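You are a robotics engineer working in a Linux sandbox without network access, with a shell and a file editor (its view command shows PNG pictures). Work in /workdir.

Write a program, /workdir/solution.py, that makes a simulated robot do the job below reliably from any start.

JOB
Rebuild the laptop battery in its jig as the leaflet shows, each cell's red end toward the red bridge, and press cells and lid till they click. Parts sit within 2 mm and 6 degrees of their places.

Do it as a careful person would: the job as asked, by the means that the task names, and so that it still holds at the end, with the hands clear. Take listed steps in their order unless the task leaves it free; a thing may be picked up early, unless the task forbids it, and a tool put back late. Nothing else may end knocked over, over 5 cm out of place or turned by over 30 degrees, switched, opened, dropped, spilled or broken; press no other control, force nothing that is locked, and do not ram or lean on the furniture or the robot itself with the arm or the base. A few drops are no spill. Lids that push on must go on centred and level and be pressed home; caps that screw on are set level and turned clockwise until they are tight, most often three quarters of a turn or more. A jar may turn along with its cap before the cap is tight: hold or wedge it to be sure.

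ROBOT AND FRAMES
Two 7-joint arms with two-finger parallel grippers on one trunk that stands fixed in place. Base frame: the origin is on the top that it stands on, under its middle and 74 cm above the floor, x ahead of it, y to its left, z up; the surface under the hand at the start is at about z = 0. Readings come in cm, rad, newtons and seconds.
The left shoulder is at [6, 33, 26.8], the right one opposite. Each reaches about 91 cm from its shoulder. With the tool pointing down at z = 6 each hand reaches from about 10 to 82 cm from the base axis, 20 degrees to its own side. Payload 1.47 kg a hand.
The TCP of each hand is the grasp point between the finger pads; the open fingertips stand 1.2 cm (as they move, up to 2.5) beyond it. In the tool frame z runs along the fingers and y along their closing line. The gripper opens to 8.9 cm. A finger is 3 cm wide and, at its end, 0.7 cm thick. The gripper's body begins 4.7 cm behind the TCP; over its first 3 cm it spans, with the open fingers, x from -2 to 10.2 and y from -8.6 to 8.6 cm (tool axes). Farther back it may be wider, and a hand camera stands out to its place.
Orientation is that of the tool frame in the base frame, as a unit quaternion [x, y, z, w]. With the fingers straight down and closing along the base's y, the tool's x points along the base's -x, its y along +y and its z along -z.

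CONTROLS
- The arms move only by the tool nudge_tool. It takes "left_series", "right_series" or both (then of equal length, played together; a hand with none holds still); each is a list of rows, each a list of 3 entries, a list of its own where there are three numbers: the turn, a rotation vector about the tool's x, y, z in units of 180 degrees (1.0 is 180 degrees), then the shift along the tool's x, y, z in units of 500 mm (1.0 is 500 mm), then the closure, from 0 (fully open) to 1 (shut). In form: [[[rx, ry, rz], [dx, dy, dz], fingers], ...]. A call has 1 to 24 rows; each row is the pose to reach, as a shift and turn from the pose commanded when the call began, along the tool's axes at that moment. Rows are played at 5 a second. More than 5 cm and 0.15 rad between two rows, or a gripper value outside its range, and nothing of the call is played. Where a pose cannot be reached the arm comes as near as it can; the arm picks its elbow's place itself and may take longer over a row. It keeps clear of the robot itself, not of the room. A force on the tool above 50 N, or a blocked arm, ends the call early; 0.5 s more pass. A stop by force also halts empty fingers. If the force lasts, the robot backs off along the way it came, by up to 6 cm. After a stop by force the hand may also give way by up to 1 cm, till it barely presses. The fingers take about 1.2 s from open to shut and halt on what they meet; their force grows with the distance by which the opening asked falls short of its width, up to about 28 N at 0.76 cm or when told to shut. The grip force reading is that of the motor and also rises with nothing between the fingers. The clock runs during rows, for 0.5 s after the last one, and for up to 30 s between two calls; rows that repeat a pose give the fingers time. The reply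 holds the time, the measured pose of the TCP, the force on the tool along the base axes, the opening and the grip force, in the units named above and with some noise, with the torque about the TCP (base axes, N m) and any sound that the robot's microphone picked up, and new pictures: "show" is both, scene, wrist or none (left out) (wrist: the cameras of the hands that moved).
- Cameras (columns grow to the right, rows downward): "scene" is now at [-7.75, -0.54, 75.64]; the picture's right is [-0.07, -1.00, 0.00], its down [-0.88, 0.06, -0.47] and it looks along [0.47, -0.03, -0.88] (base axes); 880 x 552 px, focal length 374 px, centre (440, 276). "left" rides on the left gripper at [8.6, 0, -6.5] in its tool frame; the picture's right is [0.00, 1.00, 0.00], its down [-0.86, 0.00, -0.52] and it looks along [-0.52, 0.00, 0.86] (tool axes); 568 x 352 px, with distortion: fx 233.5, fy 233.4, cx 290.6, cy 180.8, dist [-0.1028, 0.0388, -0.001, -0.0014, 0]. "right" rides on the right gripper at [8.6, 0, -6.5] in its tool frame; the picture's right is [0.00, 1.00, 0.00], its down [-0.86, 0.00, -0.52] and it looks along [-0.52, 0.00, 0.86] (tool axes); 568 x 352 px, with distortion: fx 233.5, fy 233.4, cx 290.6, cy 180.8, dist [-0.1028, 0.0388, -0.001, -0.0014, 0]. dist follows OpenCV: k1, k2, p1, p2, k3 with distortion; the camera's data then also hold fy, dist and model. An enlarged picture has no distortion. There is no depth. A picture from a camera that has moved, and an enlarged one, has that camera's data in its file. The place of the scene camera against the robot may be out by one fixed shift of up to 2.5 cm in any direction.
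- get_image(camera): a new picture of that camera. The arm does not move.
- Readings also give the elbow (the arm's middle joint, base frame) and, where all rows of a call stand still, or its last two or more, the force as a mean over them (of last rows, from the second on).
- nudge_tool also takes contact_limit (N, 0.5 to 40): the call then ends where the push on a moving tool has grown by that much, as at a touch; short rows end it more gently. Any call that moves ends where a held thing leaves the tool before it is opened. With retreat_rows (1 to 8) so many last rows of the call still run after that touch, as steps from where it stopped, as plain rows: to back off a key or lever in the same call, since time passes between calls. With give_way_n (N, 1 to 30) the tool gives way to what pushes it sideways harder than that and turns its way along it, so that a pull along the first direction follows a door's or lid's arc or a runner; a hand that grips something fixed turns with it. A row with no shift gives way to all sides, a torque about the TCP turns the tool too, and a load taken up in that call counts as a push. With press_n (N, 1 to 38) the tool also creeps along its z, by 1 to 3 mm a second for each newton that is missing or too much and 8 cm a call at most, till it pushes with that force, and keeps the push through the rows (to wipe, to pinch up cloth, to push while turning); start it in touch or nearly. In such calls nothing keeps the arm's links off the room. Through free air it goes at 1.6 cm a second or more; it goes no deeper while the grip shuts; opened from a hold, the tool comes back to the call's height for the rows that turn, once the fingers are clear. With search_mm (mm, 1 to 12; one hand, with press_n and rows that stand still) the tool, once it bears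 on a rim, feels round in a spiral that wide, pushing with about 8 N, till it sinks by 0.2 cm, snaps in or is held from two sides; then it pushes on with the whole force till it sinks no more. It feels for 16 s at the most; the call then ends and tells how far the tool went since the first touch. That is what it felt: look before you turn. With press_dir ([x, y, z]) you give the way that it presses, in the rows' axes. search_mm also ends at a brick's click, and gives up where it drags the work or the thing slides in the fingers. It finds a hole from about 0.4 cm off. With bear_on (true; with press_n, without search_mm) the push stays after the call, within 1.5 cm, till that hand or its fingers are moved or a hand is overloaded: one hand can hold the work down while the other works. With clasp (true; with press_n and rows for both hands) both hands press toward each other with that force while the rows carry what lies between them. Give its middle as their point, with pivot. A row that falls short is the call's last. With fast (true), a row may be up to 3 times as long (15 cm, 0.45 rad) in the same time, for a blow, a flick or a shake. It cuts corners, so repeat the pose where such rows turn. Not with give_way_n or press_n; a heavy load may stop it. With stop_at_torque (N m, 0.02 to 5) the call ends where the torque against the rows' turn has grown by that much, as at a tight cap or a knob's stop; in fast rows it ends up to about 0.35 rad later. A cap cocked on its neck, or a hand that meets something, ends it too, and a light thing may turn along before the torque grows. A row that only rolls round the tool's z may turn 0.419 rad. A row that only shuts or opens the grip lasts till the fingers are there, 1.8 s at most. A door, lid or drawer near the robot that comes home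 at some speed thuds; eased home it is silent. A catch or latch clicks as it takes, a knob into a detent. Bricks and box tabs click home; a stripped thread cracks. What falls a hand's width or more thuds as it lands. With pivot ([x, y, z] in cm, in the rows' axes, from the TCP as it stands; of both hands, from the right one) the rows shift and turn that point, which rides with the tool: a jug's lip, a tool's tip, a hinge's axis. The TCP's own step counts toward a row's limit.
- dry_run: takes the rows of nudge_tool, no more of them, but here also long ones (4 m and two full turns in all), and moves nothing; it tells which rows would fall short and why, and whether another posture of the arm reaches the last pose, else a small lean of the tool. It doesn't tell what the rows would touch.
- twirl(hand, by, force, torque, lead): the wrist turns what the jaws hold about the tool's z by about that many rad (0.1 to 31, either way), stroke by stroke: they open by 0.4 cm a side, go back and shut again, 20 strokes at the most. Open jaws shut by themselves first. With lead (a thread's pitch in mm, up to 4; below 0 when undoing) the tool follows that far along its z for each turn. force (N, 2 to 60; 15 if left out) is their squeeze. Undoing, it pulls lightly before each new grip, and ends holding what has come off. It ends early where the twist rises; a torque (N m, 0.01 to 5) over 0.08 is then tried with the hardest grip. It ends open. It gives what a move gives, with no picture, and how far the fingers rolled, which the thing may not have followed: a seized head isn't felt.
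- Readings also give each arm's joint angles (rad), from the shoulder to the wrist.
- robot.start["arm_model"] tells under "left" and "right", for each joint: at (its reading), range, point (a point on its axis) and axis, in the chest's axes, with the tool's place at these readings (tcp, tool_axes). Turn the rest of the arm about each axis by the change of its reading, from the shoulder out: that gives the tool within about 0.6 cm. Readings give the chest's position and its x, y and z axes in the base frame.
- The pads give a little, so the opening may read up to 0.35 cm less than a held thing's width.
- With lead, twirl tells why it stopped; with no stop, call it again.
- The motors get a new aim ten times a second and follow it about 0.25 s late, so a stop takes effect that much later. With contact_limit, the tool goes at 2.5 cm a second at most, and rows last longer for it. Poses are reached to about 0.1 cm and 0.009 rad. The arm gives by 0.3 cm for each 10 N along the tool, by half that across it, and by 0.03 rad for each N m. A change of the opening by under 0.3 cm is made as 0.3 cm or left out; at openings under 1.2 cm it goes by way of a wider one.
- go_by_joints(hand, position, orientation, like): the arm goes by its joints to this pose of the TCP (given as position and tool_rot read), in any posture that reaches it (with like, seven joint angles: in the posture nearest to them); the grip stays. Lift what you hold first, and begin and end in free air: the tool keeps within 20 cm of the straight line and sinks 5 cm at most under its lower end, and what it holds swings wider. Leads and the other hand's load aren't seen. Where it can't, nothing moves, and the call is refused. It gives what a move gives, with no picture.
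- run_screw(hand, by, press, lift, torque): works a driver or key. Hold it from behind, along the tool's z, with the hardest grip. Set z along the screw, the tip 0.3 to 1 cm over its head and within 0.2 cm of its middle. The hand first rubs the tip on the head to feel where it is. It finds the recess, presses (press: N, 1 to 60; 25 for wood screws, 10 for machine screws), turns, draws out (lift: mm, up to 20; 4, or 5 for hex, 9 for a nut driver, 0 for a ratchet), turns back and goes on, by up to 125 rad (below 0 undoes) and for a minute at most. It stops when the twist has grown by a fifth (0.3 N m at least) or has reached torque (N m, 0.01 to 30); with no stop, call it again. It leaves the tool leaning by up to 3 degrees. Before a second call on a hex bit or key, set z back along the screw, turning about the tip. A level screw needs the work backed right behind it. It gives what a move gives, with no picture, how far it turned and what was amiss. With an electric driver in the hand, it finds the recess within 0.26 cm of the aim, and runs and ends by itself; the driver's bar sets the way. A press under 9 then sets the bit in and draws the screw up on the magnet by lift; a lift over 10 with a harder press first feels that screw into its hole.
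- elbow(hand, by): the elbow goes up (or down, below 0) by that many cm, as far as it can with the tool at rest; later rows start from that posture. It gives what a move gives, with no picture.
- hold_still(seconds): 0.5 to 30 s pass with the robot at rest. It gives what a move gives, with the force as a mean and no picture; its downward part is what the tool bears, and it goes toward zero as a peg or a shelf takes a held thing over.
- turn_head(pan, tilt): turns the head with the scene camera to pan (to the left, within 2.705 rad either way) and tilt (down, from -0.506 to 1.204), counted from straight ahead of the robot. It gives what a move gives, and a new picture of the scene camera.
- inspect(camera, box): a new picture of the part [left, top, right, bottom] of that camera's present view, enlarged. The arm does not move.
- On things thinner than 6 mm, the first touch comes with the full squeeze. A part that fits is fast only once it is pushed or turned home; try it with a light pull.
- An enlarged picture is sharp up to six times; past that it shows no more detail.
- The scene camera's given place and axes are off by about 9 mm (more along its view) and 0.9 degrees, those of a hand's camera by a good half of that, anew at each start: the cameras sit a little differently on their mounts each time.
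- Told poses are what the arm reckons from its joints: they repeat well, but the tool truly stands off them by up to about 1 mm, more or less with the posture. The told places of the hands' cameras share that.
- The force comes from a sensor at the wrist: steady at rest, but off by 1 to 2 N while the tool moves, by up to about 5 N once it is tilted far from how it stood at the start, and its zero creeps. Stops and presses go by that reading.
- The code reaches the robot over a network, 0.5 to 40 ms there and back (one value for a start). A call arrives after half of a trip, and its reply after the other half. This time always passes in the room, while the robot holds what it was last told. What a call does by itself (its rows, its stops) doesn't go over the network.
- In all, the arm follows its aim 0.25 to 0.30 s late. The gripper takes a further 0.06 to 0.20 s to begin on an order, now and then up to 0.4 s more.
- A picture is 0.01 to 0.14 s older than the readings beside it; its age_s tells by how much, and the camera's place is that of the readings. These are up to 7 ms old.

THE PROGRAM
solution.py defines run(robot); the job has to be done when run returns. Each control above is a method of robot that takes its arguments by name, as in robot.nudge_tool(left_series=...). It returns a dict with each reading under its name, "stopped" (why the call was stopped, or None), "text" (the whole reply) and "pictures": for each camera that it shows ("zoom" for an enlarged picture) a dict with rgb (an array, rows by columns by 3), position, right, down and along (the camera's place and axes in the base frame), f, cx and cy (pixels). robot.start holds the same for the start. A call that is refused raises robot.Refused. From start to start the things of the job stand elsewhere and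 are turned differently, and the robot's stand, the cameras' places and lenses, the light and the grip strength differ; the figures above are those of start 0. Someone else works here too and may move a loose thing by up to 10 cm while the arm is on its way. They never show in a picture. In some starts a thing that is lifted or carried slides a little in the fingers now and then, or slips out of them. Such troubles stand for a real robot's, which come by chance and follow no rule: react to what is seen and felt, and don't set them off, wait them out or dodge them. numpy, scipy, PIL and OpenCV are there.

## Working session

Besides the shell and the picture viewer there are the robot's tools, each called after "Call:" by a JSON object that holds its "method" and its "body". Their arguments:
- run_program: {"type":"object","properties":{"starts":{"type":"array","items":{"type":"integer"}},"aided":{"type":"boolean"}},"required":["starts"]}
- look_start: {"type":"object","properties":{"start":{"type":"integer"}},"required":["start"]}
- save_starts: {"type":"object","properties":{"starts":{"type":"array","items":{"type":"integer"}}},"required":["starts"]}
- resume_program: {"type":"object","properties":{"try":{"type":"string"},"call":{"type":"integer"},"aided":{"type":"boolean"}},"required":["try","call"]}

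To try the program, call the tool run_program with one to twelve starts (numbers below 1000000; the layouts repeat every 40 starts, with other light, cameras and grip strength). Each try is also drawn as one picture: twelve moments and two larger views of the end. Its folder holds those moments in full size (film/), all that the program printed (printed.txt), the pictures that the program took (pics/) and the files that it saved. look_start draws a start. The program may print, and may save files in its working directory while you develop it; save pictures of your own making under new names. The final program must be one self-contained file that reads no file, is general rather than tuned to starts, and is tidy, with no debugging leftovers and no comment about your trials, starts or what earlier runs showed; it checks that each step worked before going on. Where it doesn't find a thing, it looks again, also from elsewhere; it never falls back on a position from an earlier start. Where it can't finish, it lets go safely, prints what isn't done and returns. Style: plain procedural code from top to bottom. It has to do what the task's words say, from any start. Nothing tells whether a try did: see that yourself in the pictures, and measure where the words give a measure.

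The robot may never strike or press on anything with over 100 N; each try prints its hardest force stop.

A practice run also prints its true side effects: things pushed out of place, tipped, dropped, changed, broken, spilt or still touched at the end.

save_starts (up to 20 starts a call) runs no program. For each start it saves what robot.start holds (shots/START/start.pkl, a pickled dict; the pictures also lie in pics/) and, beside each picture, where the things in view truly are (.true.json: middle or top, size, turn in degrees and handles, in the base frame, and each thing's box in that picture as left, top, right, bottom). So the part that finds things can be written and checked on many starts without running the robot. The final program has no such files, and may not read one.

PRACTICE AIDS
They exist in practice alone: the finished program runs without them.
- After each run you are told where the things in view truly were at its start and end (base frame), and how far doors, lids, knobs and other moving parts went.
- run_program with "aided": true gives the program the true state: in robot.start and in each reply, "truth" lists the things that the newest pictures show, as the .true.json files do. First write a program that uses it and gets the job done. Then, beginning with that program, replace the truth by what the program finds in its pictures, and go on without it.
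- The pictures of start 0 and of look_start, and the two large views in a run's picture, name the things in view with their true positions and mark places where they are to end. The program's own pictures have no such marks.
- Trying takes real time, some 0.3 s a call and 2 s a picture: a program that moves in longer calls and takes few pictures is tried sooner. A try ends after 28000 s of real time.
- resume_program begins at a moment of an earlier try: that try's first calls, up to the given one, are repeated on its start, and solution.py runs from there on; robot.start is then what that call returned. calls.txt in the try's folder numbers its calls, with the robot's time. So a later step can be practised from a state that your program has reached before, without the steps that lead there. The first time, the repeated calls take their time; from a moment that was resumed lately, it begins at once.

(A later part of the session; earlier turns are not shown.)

```bash
cd /workdir && cat src/f_bench.py src/g_take.py
```

```text
# ---------------------------------------------------------------- getting to know the bench

BENCH = box((0, 80), (-65, 70), [0])
ELBOW_ROOM = 49  # a wall cannot be nearer than the left arm's own width


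def begin(robot):
    now.robot, now.readings = robot, dict(robot.start)
    now.done, now.places, now.holding, now.clicked = [], {part.name: [] for part, _ in STEPS}, None, False
    now.jigs, now.setbacks, now.blocks, now.misses = {}, [], [], []
    now.closure = {hand: float(np.clip(1 - gap(hand) / OPEN, 0, 1)) for hand in SIDE}
    now.aimed = {hand: tool(hand) for hand in SIDE}
    now.load = {hand: 0 for hand in SIDE}
    now.head = camera_pose(robot.start['pictures']['scene'])
    now.lens, now.mount = {}, {}
    for camera in ('scene', *SIDE):
        picture = robot.start['pictures'][camera]
        now.mount[camera] = inv(now.head if camera == 'scene' else tool(camera)) @ camera_pose(picture)
        now.lens[camera] = Record(mount=now.mount[camera].copy(), f=picture['f'], bulge=.8 * picture.get('dist', [0])[0],
                                  centre=np.array([picture['cx'], picture['cy']]), balance=np.ones(3, np.float32),
                                  size=np.array(picture['rgb'].shape[1::-1]))
    rgb = robot.start['pictures']['scene']['rgb']
    balance_colours('scene', rgb[(rgb[..., 1] > 150) & (rgb.max(2) < 245)])


def measure_room(view, margin):
    """The walls stand at the mat's edges, and the leaflet where the mat is hidden short of its far edge."""
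    mat = cv2.morphologyEx((likeness(view.rgb, 'mat') > .5).astype(np.uint8), cv2.MORPH_OPEN, np.ones((5, 5)))
    _, labels, stats, _ = cv2.connectedComponentsWithStats(mat)
    x, y, _ = ground(view, np.argwhere((mat > 0) & (stats[labels, 4] > mat.sum() / 30))[:, ::-1], 0).T
    now.wall, now.back = max(np.percentile(y, 99.9) - margin, ELBOW_ROOM), np.percentile(x, 99.9) - margin
    strips = np.arange(y.min(), y.max() - 1)
    ends = np.array([x[abs(y - strip) < .7].max(initial=0) for strip in strips])
    feet = np.arange(now.back - 35, now.back - 8, .25)
    foot = np.median(ends[abs(ends - feet[(abs(ends - feet[:, None]) < 1.2).sum(1).argmax()]) < 1.2])
    covered = strips[cv2.medianBlur((abs(ends - foot) < 1.8).astype(np.uint8), 13).ravel() > 0]
    covered = covered[abs(covered - np.median(covered)) < 26]
    now.leaflet = (foot - margin, covered.min() - margin, covered.max() + margin)


def balance_colours(camera, greys):
    """Takes the colour cast out of a camera's pictures, given pixels that are truly grey or white."""
    now.lens[camera].balance *= np.median((greys[:, 1:2] + 1.) / (greys + 1.), 0)


def plate_pixels(view, jig):
    plate = put(inv(view.pose) @ jig, box(np.linspace(-13, 13, 27), (-4.4, 4.4), [1.4]))
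    rgb = sample(view, project(view, plate)[None])[0]
    return rgb[np.argsort(rgb[:, 1])[10:35]]


def covers(jig):
    """The shell's walls and the parts in it, which hide some of what lies behind them."""
    fitted = [put(seat, corners) for part, seat in now.done for colour, corners in part.shape if colour != 'plain']
    return [solid(put(jig, corners), -.02) for corners in WALLS + fitted]


def sight_jig(camera, area):
    """Finds the jig by the clamps at its ends; the marks in the shell tell which way round it is."""
    view = look(camera, area)
    guesses = [shift(*(a + b)[:2] / 2, 0) @ turn('z', heading(a - b))
               for a, b in permutations(patches(view, *CLAMPS[-1]), 2) if abs(norm(a - b) - 26.1) < 1.8]
    fits = [fit([view], JIG.shape, guess, (2, 2, 2, 1e-4, 1e-4, .1), (1, .6, .4, .25, .15, .1), covers(guess))
            for guess in guesses if not now.done or guess[:3, 0] @ now.jig[:3, 0] > 0]
    pose, share = max(fits, key=lambda pair: pair[1], default=(None, 0))
    if share < .3:
        raise Trouble(f'the {camera} camera does not see the jig')
    return view, pose


def calibrate(hand):
    """Finds the jig, and how the camera sits on the hand, from views with the hand turned further and further."""
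    views, now.mount[hand] = [], now.lens[hand].mount.copy()
    for along, yaw, distance in ((0, 180, 30), (-7, 165, 22), (7, 140, 22), (0, 80, 26), (0, 0, 24)):
        choices = [(aim(hand, put(now.jig, (along, 0, 1.6)), distance, (yaw + swing) * SIDE[hand], lean), abs(swing) / 5 + lean / 3)
                   for swing, lean in product((0, -20, 20), (0, 15))]
        travel(hand, choices[easiest(hand, choices)[0]][0])
        if views:
            views.append(look(hand, put(now.jig, bounds(JIG, 1.5))))
        else:
            view, now.jig = sight_jig(hand, put(now.jig, bounds(JIG, 6)))
            balance_colours(hand, plate_pixels(view, now.jig))
            views.append(view)
        for reaches in ((1.5, 1, .6, .4), (.25, .15, .1, .1)):
            guess = shift(0, 0, -now.jig[2, 3]) @ level(now.jig)
            now.jig, _ = fit(views, JIG.shape, guess, (2, 2, .002, 1e-4, 1e-4, .1), reaches, covers(guess), now.mount[hand])
    park(hand)
    if not all(confirms(view, JIG, now.jig) for view in views):
        raise Trouble(f'the {hand} camera could not be calibrated')
    now.jigs[hand] = now.jig


def calibrate_head():
    view, seen = sight_jig('scene', put(now.jig, bounds(JIG, 5)))
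    balance_colours('scene', plate_pixels(view, seen))
    now.mount['scene'] = inv(now.head) @ now.jig @ inv(level(seen)) @ view.pose


def find_jig():
    """Looks for the jig with the head camera and, failing that, with the hands' cameras from high above."""
    for camera in now.lens:
        park_both()
        if camera in SIDE:
            overlook(camera, np.array([30, 5 * SIDE[camera], 0]), 42)
        with suppress(Trouble):
            return level(sight_jig(camera, box((8, 52), (-38, 32), [0]))[1])
    raise Trouble('the jig is not to be seen')


def check_jig():
    """Takes up the jig's new place if it has been moved."""
    seen = find_jig()
    if norm(between(now.jig, seen) * (1, 1, 0, 0, 0, 15)) > .7:
        now.jig = shift(0, 0, -seen[2, 3]) @ seen
        now.jigs = dict.fromkeys(SIDE, now.jig)


def get_bearings():
    """Finds the room and the jig, and brings the three cameras into agreement."""
    measure_room(look('scene', BENCH), 3)
    now.jig = find_jig()
    for hand in SIDE:
        calibrate(hand)
    succeeds(calibrate_head)
    measure_room(look('scene', BENCH), .3)


# ---------------------------------------------------------------- finding a part

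def is_loose(part, pose, view):
    """Whether what a picture shows at a pose lies on the bench, and is not a part that is already fitted."""
    (x, y, z), (foot, right, left) = pose[:3, 3], now.leaflet
    on_bench = y < now.wall and x < (foot + 1 if right < y < left else now.back) and -1.5 < z < 7
    marks = [(0, 0, 0), part.shape[0][1].mean(0)]
    sights = unit(put(inv(view.pose) @ pose, marks))
    fitted = [put(inv(view.pose) @ now.jig @ seat, marks) for kind, seat in now.done if kind is part]
    return on_bench and all(norm(np.cross(sights, other), axis=1).min() > 1.2 for other in fitted)


def loose_ones(part, view, least):
    return [(pose, share, patch) for pose, share, patch in spot(view, part)
            if share > least and is_loose(part, pose, view) and confirms(view, part, pose)]


def survey(parts):
    """Notes where the head camera sees each kind of part."""
    park_both()
    views = [look('scene', box(xs, ys, [0])) for xs in ((-5, 33), (26, 62)) for ys in ((-56, 4), (-4, 56))]
    for part in parts:
        places = now.places[part.name] = []
        for pose, _, _ in sorted((one for view in views for one in loose_ones(part, view, .3)), key=lambda one: -one[1]):
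            if all(norm(pose[:2, 3] - place[:2]) > 1.5 for place in places):
                places.append(np.r_[pose[:2, 3], 1.5])


def places_to_look(part):
    """First where the part was seen, then where the head camera sees it now, then all over the mat."""
    for fresh in (False, True):
        if fresh:
            survey({kind.name: kind for kind, _ in STEPS[len(now.done):]}.values())
        while now.places[part.name]:
            yield now.places[part.name].pop(0)
    start = (20, 40, 0) if part is CELL else (35, -20, 0)
    yield from sorted(box((14, 31, 47), np.arange(now.wall - 12, -50, -17), [1.5]), key=lambda place: norm(place - start))


def hand_for(place):
    """The hand that can point down on a place most easily, whichever way it has to be turned."""
    def effort(hand):
        setbacks = sum(other == hand and norm(where[:2] - place[:2]) < 2 for other, where in now.setbacks)
        poses = [shift(*place[:2], 5) @ turn('z', yaw) @ DOWN for yaw in range(0, 360, 45)]
        costs = np.reshape([best_posture(hand, pose, 3, low=True, other=PARKED)[1] for pose in poses], (2, -1))
        return np.minimum(costs.min(0), 20).mean() + norm(place[:2] - (6, 33 * SIDE[hand])) / 12 + 10 * setbacks
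    return min(SIDE, key=effort)


def sight_loose(part, place):
    """Looks for a part at a place, from above and from the side. Gives the hand that looked, the pose and the pictures."""
    distance, margin = (30, 14) if part is LID else (23, 6)
    for _ in range(4):
        hand = hand_for(place)
        park(OTHER[hand])
        if not overlook(hand, place, distance):
            continue
        for extent in (margin, 15):
            view = look(hand, place + box((-extent, extent), (-extent, extent), [0]))
            seen = loose_ones(part, view, .5)
            if seen:
                break
        else:
            return None
        pose, _, patch = min(seen, key=lambda one: norm(one[0][:2, 3] - place[:2]) - 8 * one[1])
        place, last = np.r_[pose[:2, 3], 1.5], place
        length = pose[:2, np.ptp(bounds(part), axis=0).argmax()]
        if norm(place - last) < 3.5 and overlook(hand, place, distance, unit(length[::-1] * (1, -1))):
            views = [view, look(hand, put(pose, bounds(part, 2)))]
            pose, _ = match(views, part, patch)
            if is_loose(part, pose, views[0]) and all(confirms(view, part, pose) for view in views):
                return hand, pose, views
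    return None


def find(part):
    for place in places_to_look(part):
        sighting = sight_loose(part, place)
        if sighting:
            return sighting
    raise Trouble(f'no {part.name} is to be seen')


# ---------------------------------------------------------------- picking up

def lean_of(pose):
    return np.degrees(np.arccos(np.clip(-pose[2, 2], -1, 1)))


def opening_for(grip_faces):
    return max(grip_faces.width + (.7 if grip_faces.width < 4 else 1.1), 1.4)


def bite(grip_faces, held):
    """How long a stretch of face lies between the pads, and how deep, when the part has this pose in the tool."""
    x, _, z = put(held, grip_faces.points).T
    depths = tip(grip_faces.width) - z
    under = (abs(x) < 1.4) & (depths > .12)
    return (np.hypot(np.ptp(x[under]), np.ptp(z[under])), depths[under].max()) if under.any() else (0, 0)


def soles(grip_faces):
    """Points on the ends of the open fingers, counted from the middle between them."""
    half = opening_for(grip_faces) / 2
    return box(np.linspace(-1.6, 1.6, 11), np.outer((-1, 1), half + np.array([0, .35, .7])).ravel(), [0])


def clutter(view, points):
    """How strong the edges are that a picture from above shows at these points."""
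    logs = np.log(view.rgb + 10)
    strength = np.hypot(cv2.Sobel(logs, -1, 1, 0), cv2.Sobel(logs, -1, 0, 1)).max(2) * view.f / 1600
    return sample(Record(rgb=np.minimum(strength, .3)), project(view, put(inv(view.pose), points)))


def holds(part, pose, view):
    """The ways to take a part: straight, deep and in the middle if it can be, and clear of what lies beside it."""
    floor = min(put(pose, corners)[:, 2].min() for _, corners in part.shape)
    pitches = [turn('y', angle) @ DOWN @ turn('z', flip) for angle in range(0, 360, 15) for flip in (0, 180)]
    found = []
    for pair, twin, pitch in product(part.grips, part.twins if part is CELL else part.twins[:1], pitches):
        attitude = pair.axes @ pitch
        lean, turned = lean_of(pose @ twin @ attitude), lean_of(attitude)
        fits = pair.use == 'fit'
        if lean > 62 or not {'fit': turned < 46, 'pass': turned > 80, 'free': turned < pair.tilt}[pair.use]:
            continue
        for aside in (0, .55, -.55, 1.1, -1.1, 1.65, -1.65):
            tips = attitude @ shift(aside, 0, 0)
            room = put(pose @ twin @ tips, soles(pair))[:, 2].min() - floor - (.2 if fits else .05)
            depth = room / np.cos(np.radians(lean))
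            depth = min(depth, (put(tips, soles(pair))[:, 2].min() - pair.lowest) / np.cos(np.radians(turned)) if fits else .6)
            held = inv(tips @ shift(0, 0, depth - tip(pair.width)))
            length, deep = bite(pair, held)
            if length > .45:
                detour = {'fit': (turned / 20) ** 2, 'pass': 3, 'free': 3 if part is CELL else 9}[pair.use]
                cost = (lean / 25) ** 2 + detour + .4 * abs(aside) + 2 / length + (.5 / deep) ** 2
                found.append(Record(cost=cost, faces=pair, twin=twin, held=held, target=pose @ twin @ inv(held),
                                    soles=put(pose @ twin @ tips @ shift(0, 0, depth), soles(pair))))
    if not found:
        raise Trouble(f'the {part.name} offers no hold as it lies')
    for hold, edges_under in zip(found, clutter(view, np.array([hold.soles for hold in found]))):
        hold.cost += 40 * edges_under.mean()
    return found


def risk(hold):
    """What a hold costs for going where the jig stands, or where fingers have met something before."""
    in_jig = put(inv(now.jig), hold.soles)
    total = 15 * any(((in_jig > corners.min(0) - .1) & (in_jig < corners.max(0) + .1)).all(1).any()
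                     for corners in [PLATE] + WALLS + [corners for _, corners in CLAMPS])
    for points, odds in now.blocks:
        if norm(points.mean(0) - hold.soles.mean(0)) < 10:
            apart = hold.soles[:, None] - points
            under = ((norm(apart[..., :2], axis=2) < .45) & (apart[..., 2] < 0)).any(0)
            total -= 3 * np.log(1.02 - odds @ under)
    return total


def seat_pose(hand, part, held):
    """Which of its like turns the held part is to have in its seat, and what that costs the arm."""
    _, seat = STEPS[len(now.done)]
    twins = [twin for twin in part.twins if lean_of(now.jig @ seat @ twin @ inv(held)) < 50]
    poses = [shift(0, 0, .5) @ now.jig @ seat @ twin @ inv(held) for twin in twins]
    if not twins:
        return None, np.inf
    index, cost = easiest(hand, [(pose, lean_of(pose) / 2 if part is CELL else 0) for pose in poses], low=True, other=PARKED)
    return twins[index], cost


def appraise(hand, part, hold, bound):
    """A hold as one hand would make it. Its cost takes in reaching it, lifting from it and any like try that has failed."""
    opening, hover = opening_for(hold.faces), hold.target @ shift(0, 0, -6.5)
    posture, effort = best_posture(hand, hold.target, opening, low=True, other=PARKED)
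    cost = hold.cost + effort / 2 + sum(8 * np.exp(-norm(between(hold.target, target) * np.repeat((.2, 2), 3)) ** 2)
                                        for who, target in now.misses if who == hand)
    if (cost > bound or best_posture(hand, hover, opening, other=PARKED, like=posture)[1] > 5
            or hold.faces.use == 'fit' and seat_pose(hand, part, hold.held)[1] == np.inf):
        return Record(cost=np.inf)
    cost += 15 * crowding(hand, posture, lifted(hold.target), opening)
    return Record(**{**vars(hold), 'hand': hand, 'posture': posture, 'cost': cost})


def choose_hold(nearer, part, pose, view):
    """The best hold for either hand; the one that is there already is preferred."""
    ways, best = holds(part, pose, view), Record(cost=100)
    for hold in ways:
        hold.cost += risk(hold)
    for hold, (hand, detour) in product(sorted(ways, key=lambda way: way.cost), ((nearer, 0), (OTHER[nearer], 2))):
        if hold.cost + detour < best.cost:
            choice = appraise(hand, part, hold, best.cost - detour)
            choice.cost += detour
            best = min(best, choice, key=lambda way: way.cost)
    if best.cost == 100:
        raise Trouble(f'neither hand has a way to take the {part.name}')
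    return best


def has_hold(hand, grip_faces):
    return max(grip_faces.width - .4, grip_faces.width / 2) < gap(hand) < grip_faces.width + .25


def close_in(part, pose, views, hold):
    """Stands over a hold, looks again and gives the part's pose from all the pictures; None if there is no way there."""
    if not succeeds(travel, hold.hand, hold.target @ shift(0, 0, -6.5), opening_for(hold.faces), hold.posture):
        now.misses.append((hold.hand, hold.target))
        return None
    return refine(part, pose, views + [look(hold.hand, put(pose, bounds(part, 1)))])


def grasp(part, pose, view, hold):
    """Goes down on a hold and shuts the fingers. Gives the record of what is then held, or notes what failed and draws back."""
    hand, target = hold.hand, pose @ hold.twin @ inv(hold.held)
    move(hand, target @ shift(0, 0, -3.5), contact_limit=5)
    touched = move(hand, target, stride=.2, contact_limit=3)['stopped']
    if touched:
        move(hand, now.aimed[hand] @ shift(0, 0, tip(gap(hand)) - tip(hold.faces.width) - .05))
    held = inv(tool(hand)) @ pose @ hold.twin
    deep_enough = bite(hold.faces, held)[0] > min(.6 * bite(hold.faces, hold.held)[0], 1)
    if deep_enough:
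        grip(hand, 0)
        if has_hold(hand, hold.faces):
            now.load[hand] = 11 if part is LID else 0
            return Record(hand=hand, part=part, faces=hold.faces, held=held, attitude=frame(axes=target[:3, :3]))
        grip(hand, opening_for(hold.faces))
    if touched and not deep_enough:
        points = put(tool(hand) @ shift(0, 0, tip(hold.faces.width)), soles(hold.faces))
        odds = clutter(view, points[None])[0] + .01
        now.blocks.append((points, odds / odds.sum()))
    else:
        now.misses.append((hand, target))
    move(hand, target @ shift(0, 0, -6.5))
    if deep_enough:
        raise Trouble(f'the fingers missed the {part.name}')
    return None


def pick_up(part, hand, pose, views):
    """Lifts a part. Where the arm does not get there or the fingers meet something, it tries another hold."""
    now.places[part.name].append(np.r_[pose[:2, 3], 1.5])
    for _ in range(10):
        hold = choose_hold(hand, part, pose, views[0])
        hand = hold.hand
        park(OTHER[hand])
        seen = close_in(part, pose, views, hold)
        if seen is not None:
            pose, now.holding = seen, grasp(part, seen, views[0], hold)
        if now.holding:
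            now.places[part.name].pop()
            carry(move, shift(0, 0, 2) @ now.aimed[hand], stride=.5)
            carry(move, lifted(now.aimed[hand]))
            return
    raise Trouble(f'the fingers cannot get at the {part.name}')


def carry(motion, pose, **options):
    """Moves the hand that holds the part, and makes sure that the part is still there."""
    hand, part = now.holding.hand, now.holding.part
    try:
        return motion(hand, pose, **options)
    finally:
        if not has_hold(hand, now.holding.faces):
            now.places[part.name].insert(0, np.r_[tool(hand)[:2, 3], 1.5])
            raise Trouble(f'the {part.name} slipped out')


def let_go():
    hand = now.holding.hand
    grip(hand, opening_for(now.holding.faces))
    now.holding, now.load[hand] = None, 0


def meetings():
    """Poses in the air for the held part, each with the other hand's hold on it, the easiest for both arms first."""
    giver, held, pair = now.holding.hand, now.holding.held, now.holding.part.grips[0]
    taker, found = OTHER[giver], []
    for x, yaw, tilt in product((31, 38), range(0, 360, 30), range(-120, 121, 30)):
        pose = shift(x, 0, 20) @ turn('z', yaw) @ turn('y', tilt)
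        shown = pose @ inv(held)
        posture, effort = best_posture(giver, shown, other=PARKED) if lean_of(shown) < 105 else (None, np.inf)
        if effort == np.inf or crowding(giver, posture, shown @ shift(0, 0, -6.5), opening_for(now.holding.faces)):
            continue
        for flip in (0, 180):
            target = pose @ pair.axes @ DOWN @ turn('z', flip) @ shift(0, 0, -pair.lowest - tip(pair.width))
            hover, cost = best_posture(taker, target @ shift(0, 0, -6.5), opening_for(pair), other=posture)
            if cost < np.inf and not crowding(taker, hover, target, opening_for(pair)):
                hold = Record(hand=taker, faces=pair, twin=np.eye(4), held=inv(target) @ pose, target=target, posture=hover)
                found.append((effort + cost + (lean_of(shown) + lean_of(target)) / 60, pose, posture, hold))
    return [meeting[1:] for meeting in sorted(found, key=lambda meeting: meeting[0])]


def hand_over():
    """Shows a part that is held by its ends to the other hand, which takes it as the jig needs it."""
    giver, part = now.holding.hand, now.holding.part
    for pose, posture, hold in meetings()[:6]:
        park(hold.hand)
        if not carry(lambda hand, shown: succeeds(travel, hand, shown, None, posture), pose @ inv(now.holding.held)):
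            continue
        views = [look(giver, put(pose, bounds(part, 1)))]
        seen = close_in(part, pose, views, hold)
        holding = seen is not None and grasp(part, seen, views[0], hold)
        if holding:
            let_go()
            now.holding = holding
            move(giver, now.aimed[giver] @ shift(0, 0, -6.5))
            park(giver)
            return
    raise Trouble(f'the other hand cannot get at the {part.name}')


def carry_to_bare_mat():
    """Takes what is held to where the head camera sees nothing on the mat, tilted as it was found."""
    hand, part = now.holding.hand, now.holding.part
    rise(hand)
    park(OTHER[hand])
    view, choices = look('scene', BENCH), []
    for x, y, yaw in product((0, 7, -7), (11, -10.5), range(0, 360, 30)):
        pose = shift(*put(now.jig, (x, y, 11))) @ turn('z', yaw) @ now.holding.attitude
        under = put(pose @ now.holding.held, bounds(part, 2) * np.linspace(0, 1, 8)[:, None, None]).reshape(-1, 3) * (1, 1, 0)
        bare = likeness(sample(view, project(view, put(inv(view.pose), under))[None]), 'mat').mean()
        choices.append((pose, 50 * (1 - bare)))
    carry(travel, choices[easiest(hand, choices)[0]][0])


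def put_down():
    """Lowers what is still held until it touches, and opens the hand."""
    hand, part = now.holding.hand, now.holding.part
    if has_hold(hand, now.holding.faces) and (succeeds(carry_to_bare_mat) or has_hold(hand, now.holding.faces)):
        lowest = min(put(now.aimed[hand] @ now.holding.held, corners)[:, 2].min() for _, corners in part.shape)
        if not move(hand, shift(0, 0, 1.5 - lowest) @ now.aimed[hand], contact_limit=4)['stopped']:
            move(hand, shift(0, 0, -2.2) @ now.aimed[hand], stride=.12, contact_limit=2)
        now.places[part.name].insert(0, np.r_[tool(hand)[:2, 3], 1.5])
    let_go()
    rise(hand)


def fetch(part, hand, pose, views):
    """Gets hold of a part in a way in which it can be put in. If need be it is first laid out in the open, or passed on."""
    pick_up(part, hand, pose, views)
    if now.holding.faces.use == 'free':
        put_down()
        pick_up(part, *find(part))
    if now.holding.faces.use == 'pass':
        hand_over()
    if now.holding.faces.use != 'fit':
        raise Trouble(f'the {part.name} is not held as the jig needs it')
```

```bash
cd /workdir && cat src/h_seat.py; cat dev/trace.py dev/ksim.py dev/debug.py dev/b.sh dev/build.sh
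```

```text
# ---------------------------------------------------------------- putting in

def watch(hand, part, seat):
    """Brings a hand's camera to where it sees a seat from the end of the jig."""
    swing = 30 if part in (CELL, LID) else 0
    choices = [(aim(hand, put(now.jig @ seat, (0, 0, 1)), 44, SIDE[hand] * (270 - swing - extra), lean), extra / 10 + (lean + 25) / 5)
               for lean, extra in product((-25, -15), (0, 15, 30))]
    travel(hand, choices[easiest(hand, choices, opening=OPEN)[0]][0], OPEN)
    now.watching = True


def look_from_both(hand, part, seat):
    """Pictures of a seat from the working hand and from the other, brought into agreement on the jig's marks."""
    reach = 15 if part in (CELL, LID) else 9
    area = put(now.jig, box(np.clip(seat[0, 3] + np.array([-reach, reach]), -14, 14), (-4.2, 4.2), (1.5, 5)))
    views = [look(hand, area), look(OTHER[hand], area)]
    views[1].covers += views[0].covers
    place = tool(hand) @ now.holding.held if now.holding else now.jig @ seat
    in_the_way = covers(now.jig) + [solid(put(place, bounds(part, .1)))]
    (own, own_share), (other, other_share) = [
        fit([view], JIG.shape, level(now.jig), (.3, .3, .1, .004, .004, .02), covers=in_the_way) for view in views]
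    if other_share < .3:
        raise Trouble('the jig is not where it was')
    if own_share > .3:
        now.jig = now.jigs[hand] = own
    views[1].pose = now.jig @ inv(other) @ views[1].pose
    return views


def shape_at_jig(part):
    """The lid's grey does not stand out against the jig."""
    return [piece for piece in part.shape if piece[0] != 'grey']


def sight_held(seat):
    """Measures how the part sits in the fingers, where it may have slid or turned."""
    part, held = now.holding.part, now.holding.held
    views = look_from_both(now.holding.hand, part, seat)
    closing = abs(held[1, :3]) > .7
    slack = np.minimum(np.r_[np.where(closing, .2, 1), np.where(closing, .3, .01)], np.multiply(part.slack, 3))
    middle, best, best_share = shift(*held[:3, 3]), None, .3
    for x, z, angle in sorted(product((0, -.8, .8), (0, .7), (0, -12, 12)), key=np.count_nonzero):
        guess = views[0].tool @ shift(x, 0, z) @ middle @ turn('y', angle) @ inv(middle) @ held
        pose, share = fit(views, shape_at_jig(part), guess, slack)
        if share > best_share + .03:
            best, best_share = pose, share
        if best_share > .7:
            break
    if best is None:
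        raise Trouble(f'the {part.name} cannot be made out in the fingers')
    now.holding.held = inv(views[0].tool) @ best


def insert(seat):
    """Lowers the held part into its seat and lets it go there. If it catches on something, it tries a little aside."""
    hand, part = now.holding.hand, now.holding.part
    now.jig = now.jigs[hand]
    twin, cost = seat_pose(hand, part, now.holding.held)
    if cost == np.inf:
        raise Trouble(f'the {part.name} cannot be put in as it is held')

    def over_seat(height, x=0, y=0):
        return shift(0, 0, height) @ now.jig @ shift(x, y, 0) @ seat @ twin @ inv(now.holding.held)

    now.fitter, now.clicked, now.presses = hand, False, 0
    carry(travel, over_seat(7))
    watch(OTHER[hand], part, seat)
    carry(move, over_seat(part.hover + .3), contact_limit=4)
    for x, y in ((0, 0), (0, 0), (0, .08), (0, -.08), (.08, 0), (-.08, 0), (0, .15), (0, -.15)):
        sight_held(seat)
        if norm(between(tool(hand), over_seat(part.hover + .3)) * (1, 1, .5, 10, 10, 10)) > .7:
            carry(move, over_seat(part.hover + .3), contact_limit=4)
            sight_held(seat)
        carry(move, over_seat(part.hover - .2, x, y), contact_limit=5)
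        carry(move, over_seat(-.2, x, y), stride=.12, contact_limit=5)
        if put(inv(now.jig @ seat) @ tool(hand), now.holding.held[:3, 3])[2] < part.drop:
            let_go()
            move(hand, now.aimed[hand] @ shift(0, 0, -5.5))
            return
        carry(move, over_seat(part.hover + .3))
    raise Trouble(f'the {part.name} does not go in')


def stand_over(part, seat):
    """Has the hand that fits a part stand over its seat and the other one watch. Gives the hand's attitude in the jig."""
    hand = now.fitter
    attitudes = [turn('z', yaw) @ DOWN @ shift(0, 0, -tip(0)) for yaw in ((0, 180) if part in (CELL, LID) else (90, 270))]
    overs = [now.jig @ seat @ shift(0, 0, 8) @ attitude for attitude in attitudes]
    for attitude, over in zip(attitudes, overs):
        if now.watching and norm(between(tool(hand), over)[3:]) < .35:
            return attitude
    index, _ = easiest(hand, [(over, 0) for over in overs])
    rise(hand)
    travel(hand, overs[index])
    watch(OTHER[hand], part, seat)
    return attitudes[index]


def sight_seated(part, seat):
    """Looks for a part in or on its seat, as sight_loose does on the bench.

    It counts as off the seat only if that explains the pictures clearly better.
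    """
    stand_over(part, seat)
    views = look_from_both(now.fitter, part, seat)
    shape, home, in_the_way = shape_at_jig(part), now.jig @ seat, covers(now.jig)
    pose, share = fit(views, shape, home, np.minimum(part.slack, .02), (.25, .15, .1, .1), in_the_way)
    fits = [(pose, share + .15)] + [fit(views, shape, home @ off, part.slack, (1, 1, .6, .4, .25, .15, .1), in_the_way)
                                    for off in (shift(0, 0, 0), shift(0, 0, .8), turn('z', 180))]
    pose, share = max(fits, key=lambda pair: pair[1])
    return (now.fitter, pose, views) if share > .5 and is_loose(part, pose, views[0]) else None


def verdict(part, seat, sighting):
    """Whether a part is 'home', in its seat but still to be 'pressed', or 'out'."""
    if not sighting:
        return 'out'
    moved = min((put(inv(now.jig @ seat) @ sighting[1] @ twin, bounds(part)) - bounds(part) for twin in part.twins), key=norm)
    aside, above = norm(moved[:, :2], axis=1).max(), moved[:, 2].max()
    if aside < .4 and above < .17 + .08 * now.presses and (now.clicked or now.presses == 2 or not part.clicks):
        return 'home'
    return 'pressed' if aside < .6 and moved[:, 2].mean() < .7 * part.drop and now.presses < 2 else 'out'


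def press(part, seat):
    """Pushes the part home with the shut fingertips, no harder than its click needs."""
    hand, attitude = now.fitter, stand_over(part, seat)
    grip(hand, .05)
    for place in part.presses:
        pose = now.jig @ seat @ shift(*place) @ attitude
        move(hand, shift(0, 0, 2.5) @ pose)
        move(hand, shift(0, 0, -.5) @ pose, stride=.25, contact_limit=3)
        for force in (8, 15, 22, 29, 37) if part.clicks else (8,):
            move(hand, now.aimed[hand], rest=4, press_n=force)
            if now.clicked:
                break
        move(hand, shift(0, 0, 2.5) @ pose)
    move(hand, shift(0, 0, 5) @ pose)
    now.presses += 1


def fit_part(part, seat):
    """One try at a step of the leaflet. If an earlier try has got to the jig, the part may already lie in its seat."""
    sighting = now.fitter and sight_seated(part, seat)
    if verdict(part, seat, sighting) == 'out':
        fetch(part, *(sighting or find(part)))
        insert(seat)
        sighting = sight_seated(part, seat)
    while verdict(part, seat, sighting) == 'pressed':
        press(part, seat)
        sighting = sight_seated(part, seat)
    if verdict(part, seat, sighting) == 'out':
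        now.places[part.name].insert(0, np.r_[put(now.jig, seat[:3, 3])[:2], 1.5])
        raise Trouble(f'the {part.name} is not home')


# ---------------------------------------------------------------- the job

def do_step(part, seat):
    """Tries a step until it has worked. Between tries the hands are emptied and the jig is found anew."""
    now.fitter = None
    for _ in range(10):
        if succeeds(fit_part, part, seat):
            return True
        if now.holding:
            put_down()
        succeeds(check_jig)
    return False


def run(robot):
    begin(robot)
    if any(succeeds(get_bearings) for _ in range(3)):
        for part, seat in STEPS[len(now.done):]:
            if not do_step(part, seat):
                break
            now.done.append((part, seat))
    succeeds(park_both)
    if len(now.done) < len(STEPS):
        print('Not fitted:', ', '.join(part.name for part, _ in STEPS[len(now.done):]))

LIMIT, MAXT, DBG.troubles, DBG.out = 1500, 12, [], open('trace.txt', 'w')
_print = print
def print(*a, file=None): _print(*a, file=DBG.out, flush=True)
def wrap(name, after=None, before=None):
    f = globals()[name]
    def g(*a, **k):
        if before: before(*a, **k)
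        t = time.process_time()
        r = f(*a, **k)
        if after: after(r, *a, **k)
        if time.process_time() - t > 8 and name not in ('fit_part', 'get_bearings', 'pick_up', 'insert'): say(name, 'cpu', round(time.process_time() - t, 1))
        return r
    g.__name__ = name
    globals()[name] = g
def say(*a): print(f'#{DBG.n} t={now.readings.get("clock", 0):.0f}', *a)
def r2(x): return np.round(x, 2)
_fit = fit
def fit(views, shape, guess, slack, *a, **k):
    r = _fit(views, shape, guess, slack, *a, **k)
    DBG.fits.append((views, shape, r[0], r[1], k.get('covers', a[1] if len(a) > 1 else ()))); del DBG.fits[:-40]
    return r
def showlast(tag, i=-1):
    v, sh, p, s, c = DBG.fits[i]; show(tag, v, sh, p, c); return round(float(s), 2)
def shares(fs): return [round(float(f[3]), 2) for f in fs]
_call2 = call
def call(control, **a):
    if DBG.n > LIMIT: raise SystemExit('call limit')
    r = _call2(control, **a)
    for line in r['text'].splitlines():
        if line.startswith('heard'): say(line, a.get('press_n', ''))
    if r.get('stopped') and not (a.get('contact_limit') and 'left the tool' not in r['stopped']): say('STOP', control, r['stopped'][:150])
    return r
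_Trouble = Trouble
class Trouble(_Trouble):
    def __init__(self, m):
        super().__init__(m); say('TROUBLE', m); DBG.troubles.append(f'{DBG.n}:{m}')
        if len(DBG.troubles) > MAXT: raise SystemExit('too many troubles')
wrap('measure_room', lambda r, *a: say('room', r2([now.wall, now.back, *now.leaflet])))
wrap('calibrate', lambda r, hand: say('cal', hand, r2(six(now.jig)), r2(dif(now.lens[hand].mount, now.mount[hand])), showlast('cal'), r2(now.lens[hand].balance)))
wrap('get_bearings', lambda r: checkpoint('0'))
wrap('check_jig', lambda r: say('check jig', r2(six(now.jig))))
wrap('survey', lambda r, parts: say('survey', ' '.join(k + ':' + ''.join('(%.0f,%.0f)' % tuple(p[:2]) for p in v) for k, v in now.places.items())))
def _spot(r, view, part):
    if view.covers:
        im = None
        for p, s, _ in r: im = draw(view, loose_shape(part, p), p, im=im)
        if im is None: im = np.clip(view.rgb, 0, 255).astype(np.uint8)
        cv2.imwrite(f'fit_{DBG.n:04d}_spot.jpg', im[..., ::-1]); say('spot', part.name, [round(float(x[1]), 2) for x in r])
        keep('spot', views=[view], part=part.name, r=r)
wrap('spot', _spot)
def _match(r, views, part, place):
    if len(views) > 1:
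        show('match', views, loose_shape(part, r[0]), r[0]); say('match', part.name, r2(six(r[0])), r2(r[1])); keep('match', views=views, part=part.name, place=place, pose=r[0])
wrap('match', _match)
wrap('choose_hold', lambda h, hand, part, pose, *a: say('hold', hand, f'cost {h.cost:.1f} {h.faces.use} width {h.faces.width} lean {lean_of(h.target):.0f} bite {r2(bite(h.faces, h.held))} held', r2(six(h.held))))
_refine = refine
def refine(part, pose, views):
    try: return _refine(part, pose, views)
    finally:
        v, sh, p, s, c = DBG.fits[-2]
        show('close', views, sh, p, c); say('refine', r2(dif(pose, p)), shares(DBG.fits[-2:]))
        keep('close', views=views, part=part.name, pose=p, guess=pose)
wrap('reach_in', lambda r, hand, pose, hold: say('reach', r, r2(dif(hold.held, inv(tool(hand)) @ pose @ hold.twin))))
wrap('grasp', lambda r, hand, *a: say('grasp gap', gap(hand)))
_both = look_from_both
def look_from_both(hand, part, seat):
    try: DBG.views = _both(hand, part, seat); return DBG.views
    finally:
        say('  jig', r2(six(now.jig)), shares(DBG.fits[-2:]), r2(dif(now.jig, DBG.fits[-1][2])))
        for i in (-2, -1): showlast(f'jig{i + 2}', i)
        DBG.fits.clear()
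_held = sight_held
def sight_held(seat):
    h = now.holding; h0 = h.held.copy(); DBG.views = None
    try: _held(seat)
    finally:
        if DBG.views:
            show('held', DBG.views, shape_at_jig(h.part), DBG.views[0].tool @ h.held)
            say('  held moved', r2(dif(frame(h0[:3, 3]), frame(h.held[:3, 3]) @ frame(axes=h.held[:3, :3] @ h0[:3, :3].T))), shares(DBG.fits))
            keep('held', views=DBG.views, part=h.part.name, held0=h0, held=h.held, jig=now.jig, seat=seat)
_seated = sight_seated
def sight_seated(part, seat):
    r, DBG.views = None, None
    try: r = _seated(part, seat); return r
    finally:
        if DBG.views:
            p = r[1] if r else now.jig @ seat
            show('mis', DBG.views, shape_at_jig(part), p, covers(now.jig))
            say('  seated', r2(dif(now.jig @ seat, p)), shares(DBG.fits), verdict(part, seat, r)); keep('mis', views=DBG.views, part=part.name, jig=now.jig, seat=seat)
wrap('let_go', None, lambda: say('  let go at', r2(six(inv(now.jig) @ tool(now.holding.hand) @ now.holding.held))))
wrap('press', None, lambda *a: say('  press'))
wrap('hand_over', None, lambda *a: say('hand over'))
wrap('put_down', None, lambda *a: say('put down'))
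wrap('do_step', None, lambda part, seat: (checkpoint(f'{len(now.done)}_{DBG.n}'), say('STEP', len(now.done), part.name)))
_run = run
def run(robot):
    try:
        if RESUME:
            globals().update(begin=lambda robot: restore(robot, RESUME), get_bearings=lambda: None)
        _run(robot)
    except BaseException: _print(traceback.format_exc()[-700:])
    say('END'); _print('done', len(now.done), 'calls', DBG.n, '; '.join(DBG.troubles)[:500])
"""kinematic dry run of the whole program with true poses"""
exec(open('/workdir/dev/off.py').read())
NAMES={'protection board':BOARD,'red contact bridge':RED,'blue contact bridge':BLUE,'white contact bridge':WHITE,'battery lid':LID,'round cell':CELL}
class Robot:
    class Refused(Exception): pass
    def __init__(s,start): s.start=start; s.r={k:v for k,v in start.items() if k!='pictures'}; s.n=0; s.notes=[]; s.path=0
    def reply(s,text=''): s.n+=1; return dict(s.r,stopped=None,text=text)
    def set(s,h,q):
        s.path+=abs(np.array(q)-s.r[h+'_joint angles'])[:6].max()
        a,o=links(h,q); s.r[h+'_joint angles']=list(q); s.r[h+'_position']=o[0,6]; s.r[h+'_tool_rot']=Rotation.from_matrix(a[0,6]).as_quat()
    def go_by_joints(s,hand,position,orientation,like): s.set(hand,like); return s.reply()
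    def nudge_tool(s,left_series=None,right_series=None,press_n=None,**k):
        h='left' if left_series else 'right'; rows=left_series or right_series; T=now.aimed[h]; r=rows[-1]
        goal=T@twist(np.r_[np.array(r[1])*50,np.array(r[0])*np.pi]); q0=joints(h)
        s.r[h+'_finger_gap']=(1-r[2])*OPEN if r[2]<1 else G.width
        if norm(between(T,goal))>.01:
            Q=postures(h,goal)
            if not len(Q): s.notes.append(f'{h} unreachable {goal[:3,3].round()}'); return s.reply()
            q=Q[norm(Q-q0,axis=1).argmin()]; c=clearance(h,q[None],gap(h),True)[0]
            if c<-.1:
                C,r=balls(h,q,gap(h)); x,y,z=C[0].T; foot,right,left=now.leaflet
                D={'wall':now.wall-y-r,'leaf':np.max([.93*(foot+.4*z-x),right-y,y-left,z-27],0)-r,'table':(z-2-r)[:-4]}
                k=min(D,key=lambda k:D[k].min()); k=f'{k}{D[k].argmin()}' if D[k].min()<c+.01 else 'robot' if clearance(h,q[None],gap(h),True,True)[0]<c+.01 else 'other'
                s.notes.append(f'{len(now.done)} {h[0]} {k} {c:.1f} z{goal[2,3]:.0f} {sys._getframe(3).f_code.co_name}'+(f' {goal[:3,3].round()} q{q.round(1)} from{q0.round(1)}' if c<-2 else ''))
            s.set(h,q); s.r[h+'_position']=goal[:3,3]
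        return s.reply('heard: snap' if press_n else '')
G=Record()
blank=lambda cam: Record(rgb=np.full((50,50,3),(60,90,120),np.float32),pose=shift(30,0,90)@DOWN,tool=tool(cam) if cam in SIDE else None,f=30,centre=np.array([25,25]),covers=[])
look=lambda cam,pts: blank(cam)
_room=measure_room
def measure_room(v,m): now.wall,now.back,now.leaflet=max(G.wall-m,49),G.back-m,(G.leaf[0]-m,G.leaf[1]-m,G.leaf[2]+m)
sight_jig=lambda cam,a:(blank(cam),G.jig)
balance_colours=lambda *a:0
calibrate_head=lambda:0
fit=lambda views,shape,guess,*a,**k:(guess,1)
spot=lambda v,part:[(p,1,p[:3,3]) for k,p in G.things if k is part]
is_loose=confirms=lambda *a:True
match=lambda views,part,place:min(((p,1) for k,p in G.things if k is part),key=lambda x:norm(x[0][:3,3]-place))
_grasp=grasp
def grasp(hand,part,pose,hold):
    G.width=hold.faces.width; G.things=[(k,p) for k,p in G.things if p is not pose]; G.log.append(f'{hand[0]}{hold.cost:.0f}' if hasattr(hold,'cost') else 'H'); return _grasp(hand,part,pose,hold)
_put=put_down
def put_down():
    h=now.holding; _put(); p=tool(h.hand)@h.held; p=level(p); p[2,3]=.9 if h.part is not BOARD else 1; G.things.append((h.part,p))
_T=Trouble
class Trouble(_T):
    def __init__(s,m): super().__init__(m); R.notes.append(f'{len(now.done)} {m} in {sys._getframe(2).f_code.co_name}<{sys._getframe(3).f_code.co_name}')
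_bp=best_posture
_travel=travel
def travel(hand,pose,like=None):
    c=best_posture(hand,pose,gap(hand))[1]
    if 7<c<np.inf and like is None: R.notes.append(f'{len(now.done)} {hand} cost {c:.0f} {sys._getframe(1).f_code.co_name}')
    _travel(hand,pose,like)
print=lambda *a,**k:0
import builtins
for s in eval(sys.argv[1]):
    t0=time.time(); st=pickle.load(open(f'shots/{s}/start.pkl','rb')); p=st['pictures']['scene']; v=mkview(p,cv2.GaussianBlur(p['rgb'].astype(np.float32),(0,0),.7))
    w=v.rgb[(v.rgb[...,1]>150)&(v.rgb.max(2)<245)]; v.rgb*=np.median(w[:,1:2]/w,0); _room(v,0)
    T=json.load(open(f'shots/{s}/pics/000_scene.true.json'))['things']; c=[t for t in T if t['name']=='battery shell'][0]['centre']
    mid=now.leaflet[2]-20; G.wall,G.back,G.leaf=c[1]+59.5,c[0]+44,(c[0]+22,mid-21,mid+21); G.jig=shift(*c[:2],0)@turn('z',-90); G.log=[]
    G.things=[(NAMES[t['name']],shift(*t['centre'])@turn('z',t['yaw'])) for t in T if t['name'] in NAMES]
    missing=12-len(G.things)
    while sum(k is CELL for k,_ in G.things)<6: G.things.append((CELL,shift(c[0]+3,c[1]+30,2.5)))
    R=Robot(st); run(R)
    builtins.print(s,'done',len(now.done),'calls',R.n,f'path {R.path:.0f} {time.time()-t0:.0f}s',' '.join(G.log),'|',' ; '.join(R.notes)[:int(sys.argv[2]) if len(sys.argv)>2 else 300],flush=True)

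# ================= development wrapper (not in the final program) =================
import pickle, time, traceback, os, json
np.set_printoptions(precision=3, suppress=True, linewidth=170)
DBG = Record(n=0, fits=[], log=open('calls.log', 'w'))
def six(T): return np.r_[T[:3,3],Rotation.from_matrix(T[:3,:3]).as_euler('ZYX',degrees=True)]
def dif(A, B): d = between(A, B); return np.r_[d[:3], np.degrees(d[3:])]
_call = call
def call(control, **a):
    DBG.n += 1
    try: r = _call(control, **a)
    except Exception as e:
        DBG.n -= 1; print(f'#{DBG.n} {control} REFUSED {e}', joints(a.get('hand','left')), np.array(a.get('like',0))); raise
    DBG.log.write(f'#{DBG.n} {control} { {k: (v if "series" not in k else np.r_[v[-1][0], np.array(v[-1][1]) * 50, v[-1][2]]) for k, v in a.items()} }\n{r["text"]}\n'); DBG.log.flush()
    return r
def checkpoint(name):
    pickle.dump((DBG.n, {k: v for k, v in vars(now).items() if k not in ('robot', 'readings')}), open(f'cp_{name}.pkl', 'wb'))
    print(f'== checkpoint {name} at call {DBG.n}')
def restore(robot, path):
    DBG.n, d = pickle.load(open(path, 'rb')); vars(now).update(d); now.robot, now.readings = robot, dict(robot.start); now.done = STEPS[:len(now.done)]
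    vars(now).setdefault('blocks', []); now.aimed = {h: tool(h) for h in SIDE}; now.closure = {h: float(np.clip(1 - gap(h) / OPEN, 0, 1)) for h in SIDE}
def draw(view,shape,pose,covers=(),reach=.1,gain=1.3,im=None):
    if im is None: im=(255*(np.clip(view.rgb,0,255)/255)**(1/gain)).astype(np.uint8)
    P,N,ok=edges(view,shape,pose,reach,list(covers)+[solid(c,-.03)@inv(pose) for _,c in shape])
    m=(P*N).sum(1)
    for p,o,e,z in zip(project(view,P),ok,m,P[:,2]):
        c=(255,0,255) if not o else (0,255,255) if abs(e)<max(.06,1.2*z/view.f) else (255,255,0)
        cv2.circle(im,tuple((p*16).astype(int)),18,c,-1,cv2.LINE_AA,4)
    return im
def show(tag, views, shape, pose, covers=()):
    for k, v in enumerate(views):
        cv2.imwrite(f'fit_{DBG.n:04d}_{tag}_{k}.jpg', draw(v, shape, pose, covers)[..., ::-1])
def keep(tag, **d):
    d = {k: ([Record(**{**vars(x), 'rgb': x.rgb.astype(np.uint8)}) for x in v] if k == 'views' else v) for k, v in d.items()}
    pickle.dump(d, open(f'keep_{DBG.n:04d}_{tag}.pkl', 'wb'))
#!/bin/bash
# b.sh [checkpoint]: traced build
cd /workdir; cat src/*.py dev/debug.py dev/trace.py > solution.py; echo "RESUME='$1'" >> solution.py; python3 -m py_compile solution.py && python3 -m pyflakes solution.py 2>/dev/null | grep -v redefinition | head
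#!/bin/bash
# build.sh [experiment file]
cd /workdir; cat src/*.py > solution.py
if [ -n "$1" ]; then cat dev/debug.py "$@" >> solution.py; fi
python3 -m py_compile solution.py
```

```bash
cd /workdir && diff src_v2/b_parts.py src/b_parts.py; sed -n '/^def holds/,/^def risk/p' src_v2/g_take.py; cat dev/off.py dev/sub.py; cat dev/t26.py
```

```text
def holds(part, pose, view):
    """The ways to take a part: straight, deep and in the middle if it can be, and clear of what lies beside it."""
    floor = min(put(pose, corners)[:, 2].min() for _, corners in part.shape)
    pitches = [turn('y', angle) @ DOWN @ turn('z', flip) for angle in range(0, 360, 15) for flip in (0, 180)]
    found = []
    for pair, twin, pitch in product(part.grips, part.twins if part is CELL else part.twins[:1], pitches):
        attitude = pair.axes @ pitch
        lean, turned = lean_of(pose @ twin @ attitude), lean_of(attitude)
        fits = pair.use == 'fit'
        if lean > 62 or not {'fit': turned < 46, 'pass': turned > 80, 'free': turned < 1 or part is not CELL}[pair.use]:
            continue
        for aside in (0, .55, -.55, 1.1, -1.1, 1.65, -1.65):
            tips = attitude @ shift(aside, 0, 0)
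            room = put(pose @ twin @ tips, soles(pair))[:, 2].min() - floor - (.2 if fits else .05)
            depth = room / np.cos(np.radians(lean))
            depth = min(depth, (put(tips, soles(pair))[:, 2].min() - pair.lowest) / np.cos(np.radians(turned)) if fits else .6)
            held = inv(tips @ shift(0, 0, depth - tip(pair.width)))
            length, deep = bite(pair, held)
            if length > .45:
                detour = {'fit': (turned / 20) ** 2, 'pass': 3, 'free': 3 if part is CELL else 9}[pair.use]
                cost = (lean / 25) ** 2 + detour + .4 * abs(aside) + 2 / length + (.5 / deep) ** 2
                found.append(Record(cost=cost, faces=pair, twin=twin, held=held, target=pose @ twin @ inv(held),
                                    soles=put(pose @ twin @ tips @ shift(0, 0, depth), soles(pair))))
    if not found:
        raise Trouble(f'the {part.name} offers no hold as it lies')
    for hold, edges_under in zip(found, clutter(view, np.array([hold.soles for hold in found]))):
        hold.cost += 40 * edges_under.mean()
    return found


def risk(hold):
"""offline helpers"""
import sys,glob,json,pickle,time
sys.path.insert(0,'/workdir/dev')
for f in sorted(glob.glob('/workdir/src/*.py')): exec(compile(open(f).read(),f,'exec'))
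from mont import mont,save
np.set_printoptions(precision=3, suppress=True, linewidth=170)
MOUNT0=frame((8.63,0,-6.48),np.array([[0,1,0],[-.8561,0,-.5168],[-.5168,0,.8561]]).T)
def mkview(d,rgb):
    pose=frame(d['position'],Rotation.from_matrix(np.array([d['right'],d['down'],d['along']]).T).as_matrix())
    return Record(rgb=rgb.astype(np.float32),pose=pose,tool=pose@inv(MOUNT0),f=d['f'],centre=np.array([d['cx'],d['cy']])-.5,covers=[])
def load(f): return mkview(json.load(open(f.replace('.png','.json'))),cv2.imread(f)[...,::-1])
def draw(view,shape,pose,covers=(),reach=.1,gain=1.3,up=1,im=None):
    if im is None: im=cv2.resize((255*(np.clip(view.rgb,0,255)/255)**(1/gain)).astype(np.uint8),None,fx=up,fy=up,interpolation=cv2.INTER_CUBIC)
    P,N,ok=edges(view,shape,pose,reach,list(covers)+[solid(c,-.03)@inv(pose) for _,c in shape])
    m=(P*N).sum(1)
    for p,o,e,z in zip(project(view,P),ok,m,P[:,2]):
        c=(255,0,255) if not o else (0,255,255) if abs(e)<max(.06,1.2*z/view.f) else (255,255,0)
        cv2.circle(im,tuple((((p+.5)*up-.5)*16).astype(int)),20,c,-1,cv2.LINE_AA,4)
    return im
def six(T): return np.r_[T[:3,3],Rotation.from_matrix(T[:3,:3]).as_euler('ZYX',degrees=True)]
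def kl(f):
    d=pickle.load(open(f,'rb'))
    for v in d['views']:
        v.rgb=v.rgb.astype(np.float32)
        if v.covers and isinstance(v.covers[0],tuple): v.covers=[solid(put(p,b)) for p,bs in v.covers for b in bs]
    return d
PARTS={p.name:p for p,_ in STEPS}
def cp(f,q=None):
    vars(now).update(pickle.load(open(f,'rb'))[1]); now.done=STEPS[:len(now.done)]
    now.readings={h+'_joint angles':[0,-.72,0,2.44,0,1.41,1.5*SIDE[h]] for h in SIDE}
    now.readings.update({h+'_finger_gap':8.9 for h in SIDE})
def crop(v,pose,part,W=376,H=260,gain=1.2,shape=None,covers=(),margin=.4):
    px=project(v,put(inv(v.pose)@pose,bounds(part,margin))); c=px.mean(0); h=max(np.ptp(px,axis=0)/(W,H))
    M=np.array([[1/h,0,W/2-c[0]/h],[0,1/h,H/2-c[1]/h]])
    im=cv2.warpAffine((255*(np.clip(v.rgb,0,255)/255)**(1/gain)).astype(np.uint8),M,(W,H),flags=cv2.INTER_CUBIC)
    if shape:
        P,N,ok=edges(v,shape,pose,.1,list(covers)+[solid(k,-.03)@inv(pose) for _,k in shape]); m=(P*N).sum(1)
        for p,o,e,z in zip(project(v,P),ok,m,P[:,2]):
            col=(255,0,255) if not o else (0,255,255) if abs(e)<max(.06,1.2*z/v.f) else (255,255,0)
            cv2.circle(im,tuple((M@np.r_[p,1]*16).astype(int)),24,col,-1,cv2.LINE_AA,4)
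    return im
def sub(p, pairs):
    s=open(p).read()
    for a,b in pairs:
        if isinstance(a,tuple):
            i=s.index(a[0]); j=s.index(a[1],i) if a[1] else len(s); s=s[:i]+b+s[j:]
        else:
            assert a in s,(p,a); s=s.replace(a,b)
    open(p,'w').write(s)
exec(open('/workdir/dev/off.py').read())
view=Record(rgb=np.full((50,50,3),(60,90,120),np.float32),pose=shift(30,0,90)@DOWN,f=30,centre=np.array([25,25]),covers=[])
for part,rests,tilts in ((RED,(0,30,45,60,75,90,120,150,180),(0,5,10,16,25,40)),(BOARD,range(0,360,20),(0,10,20,30)),(CELL,[0],(0,10,20,30,45,90))):
    print(part.name,tilts)
    for rest in rests:
        out=[]
        for t in tilts:
            p=shift(30,0,1)@turn('y' if part is CELL else 'x',t)@turn('y',rest)
            try: H=holds(part,p,view); h=min(H,key=lambda h:h.cost); b=bite(h.faces,h.held); out.append(f'{h.faces.use:4}{h.faces.width:4.1f} c{h.cost:4.1f} l{lean_of(h.target):2.0f} {b[0]:.1f}/{b[1]:.1f}')
            except Trouble: out.append('-'*26)
        print(f'{rest:3}',' | '.join(out))
```

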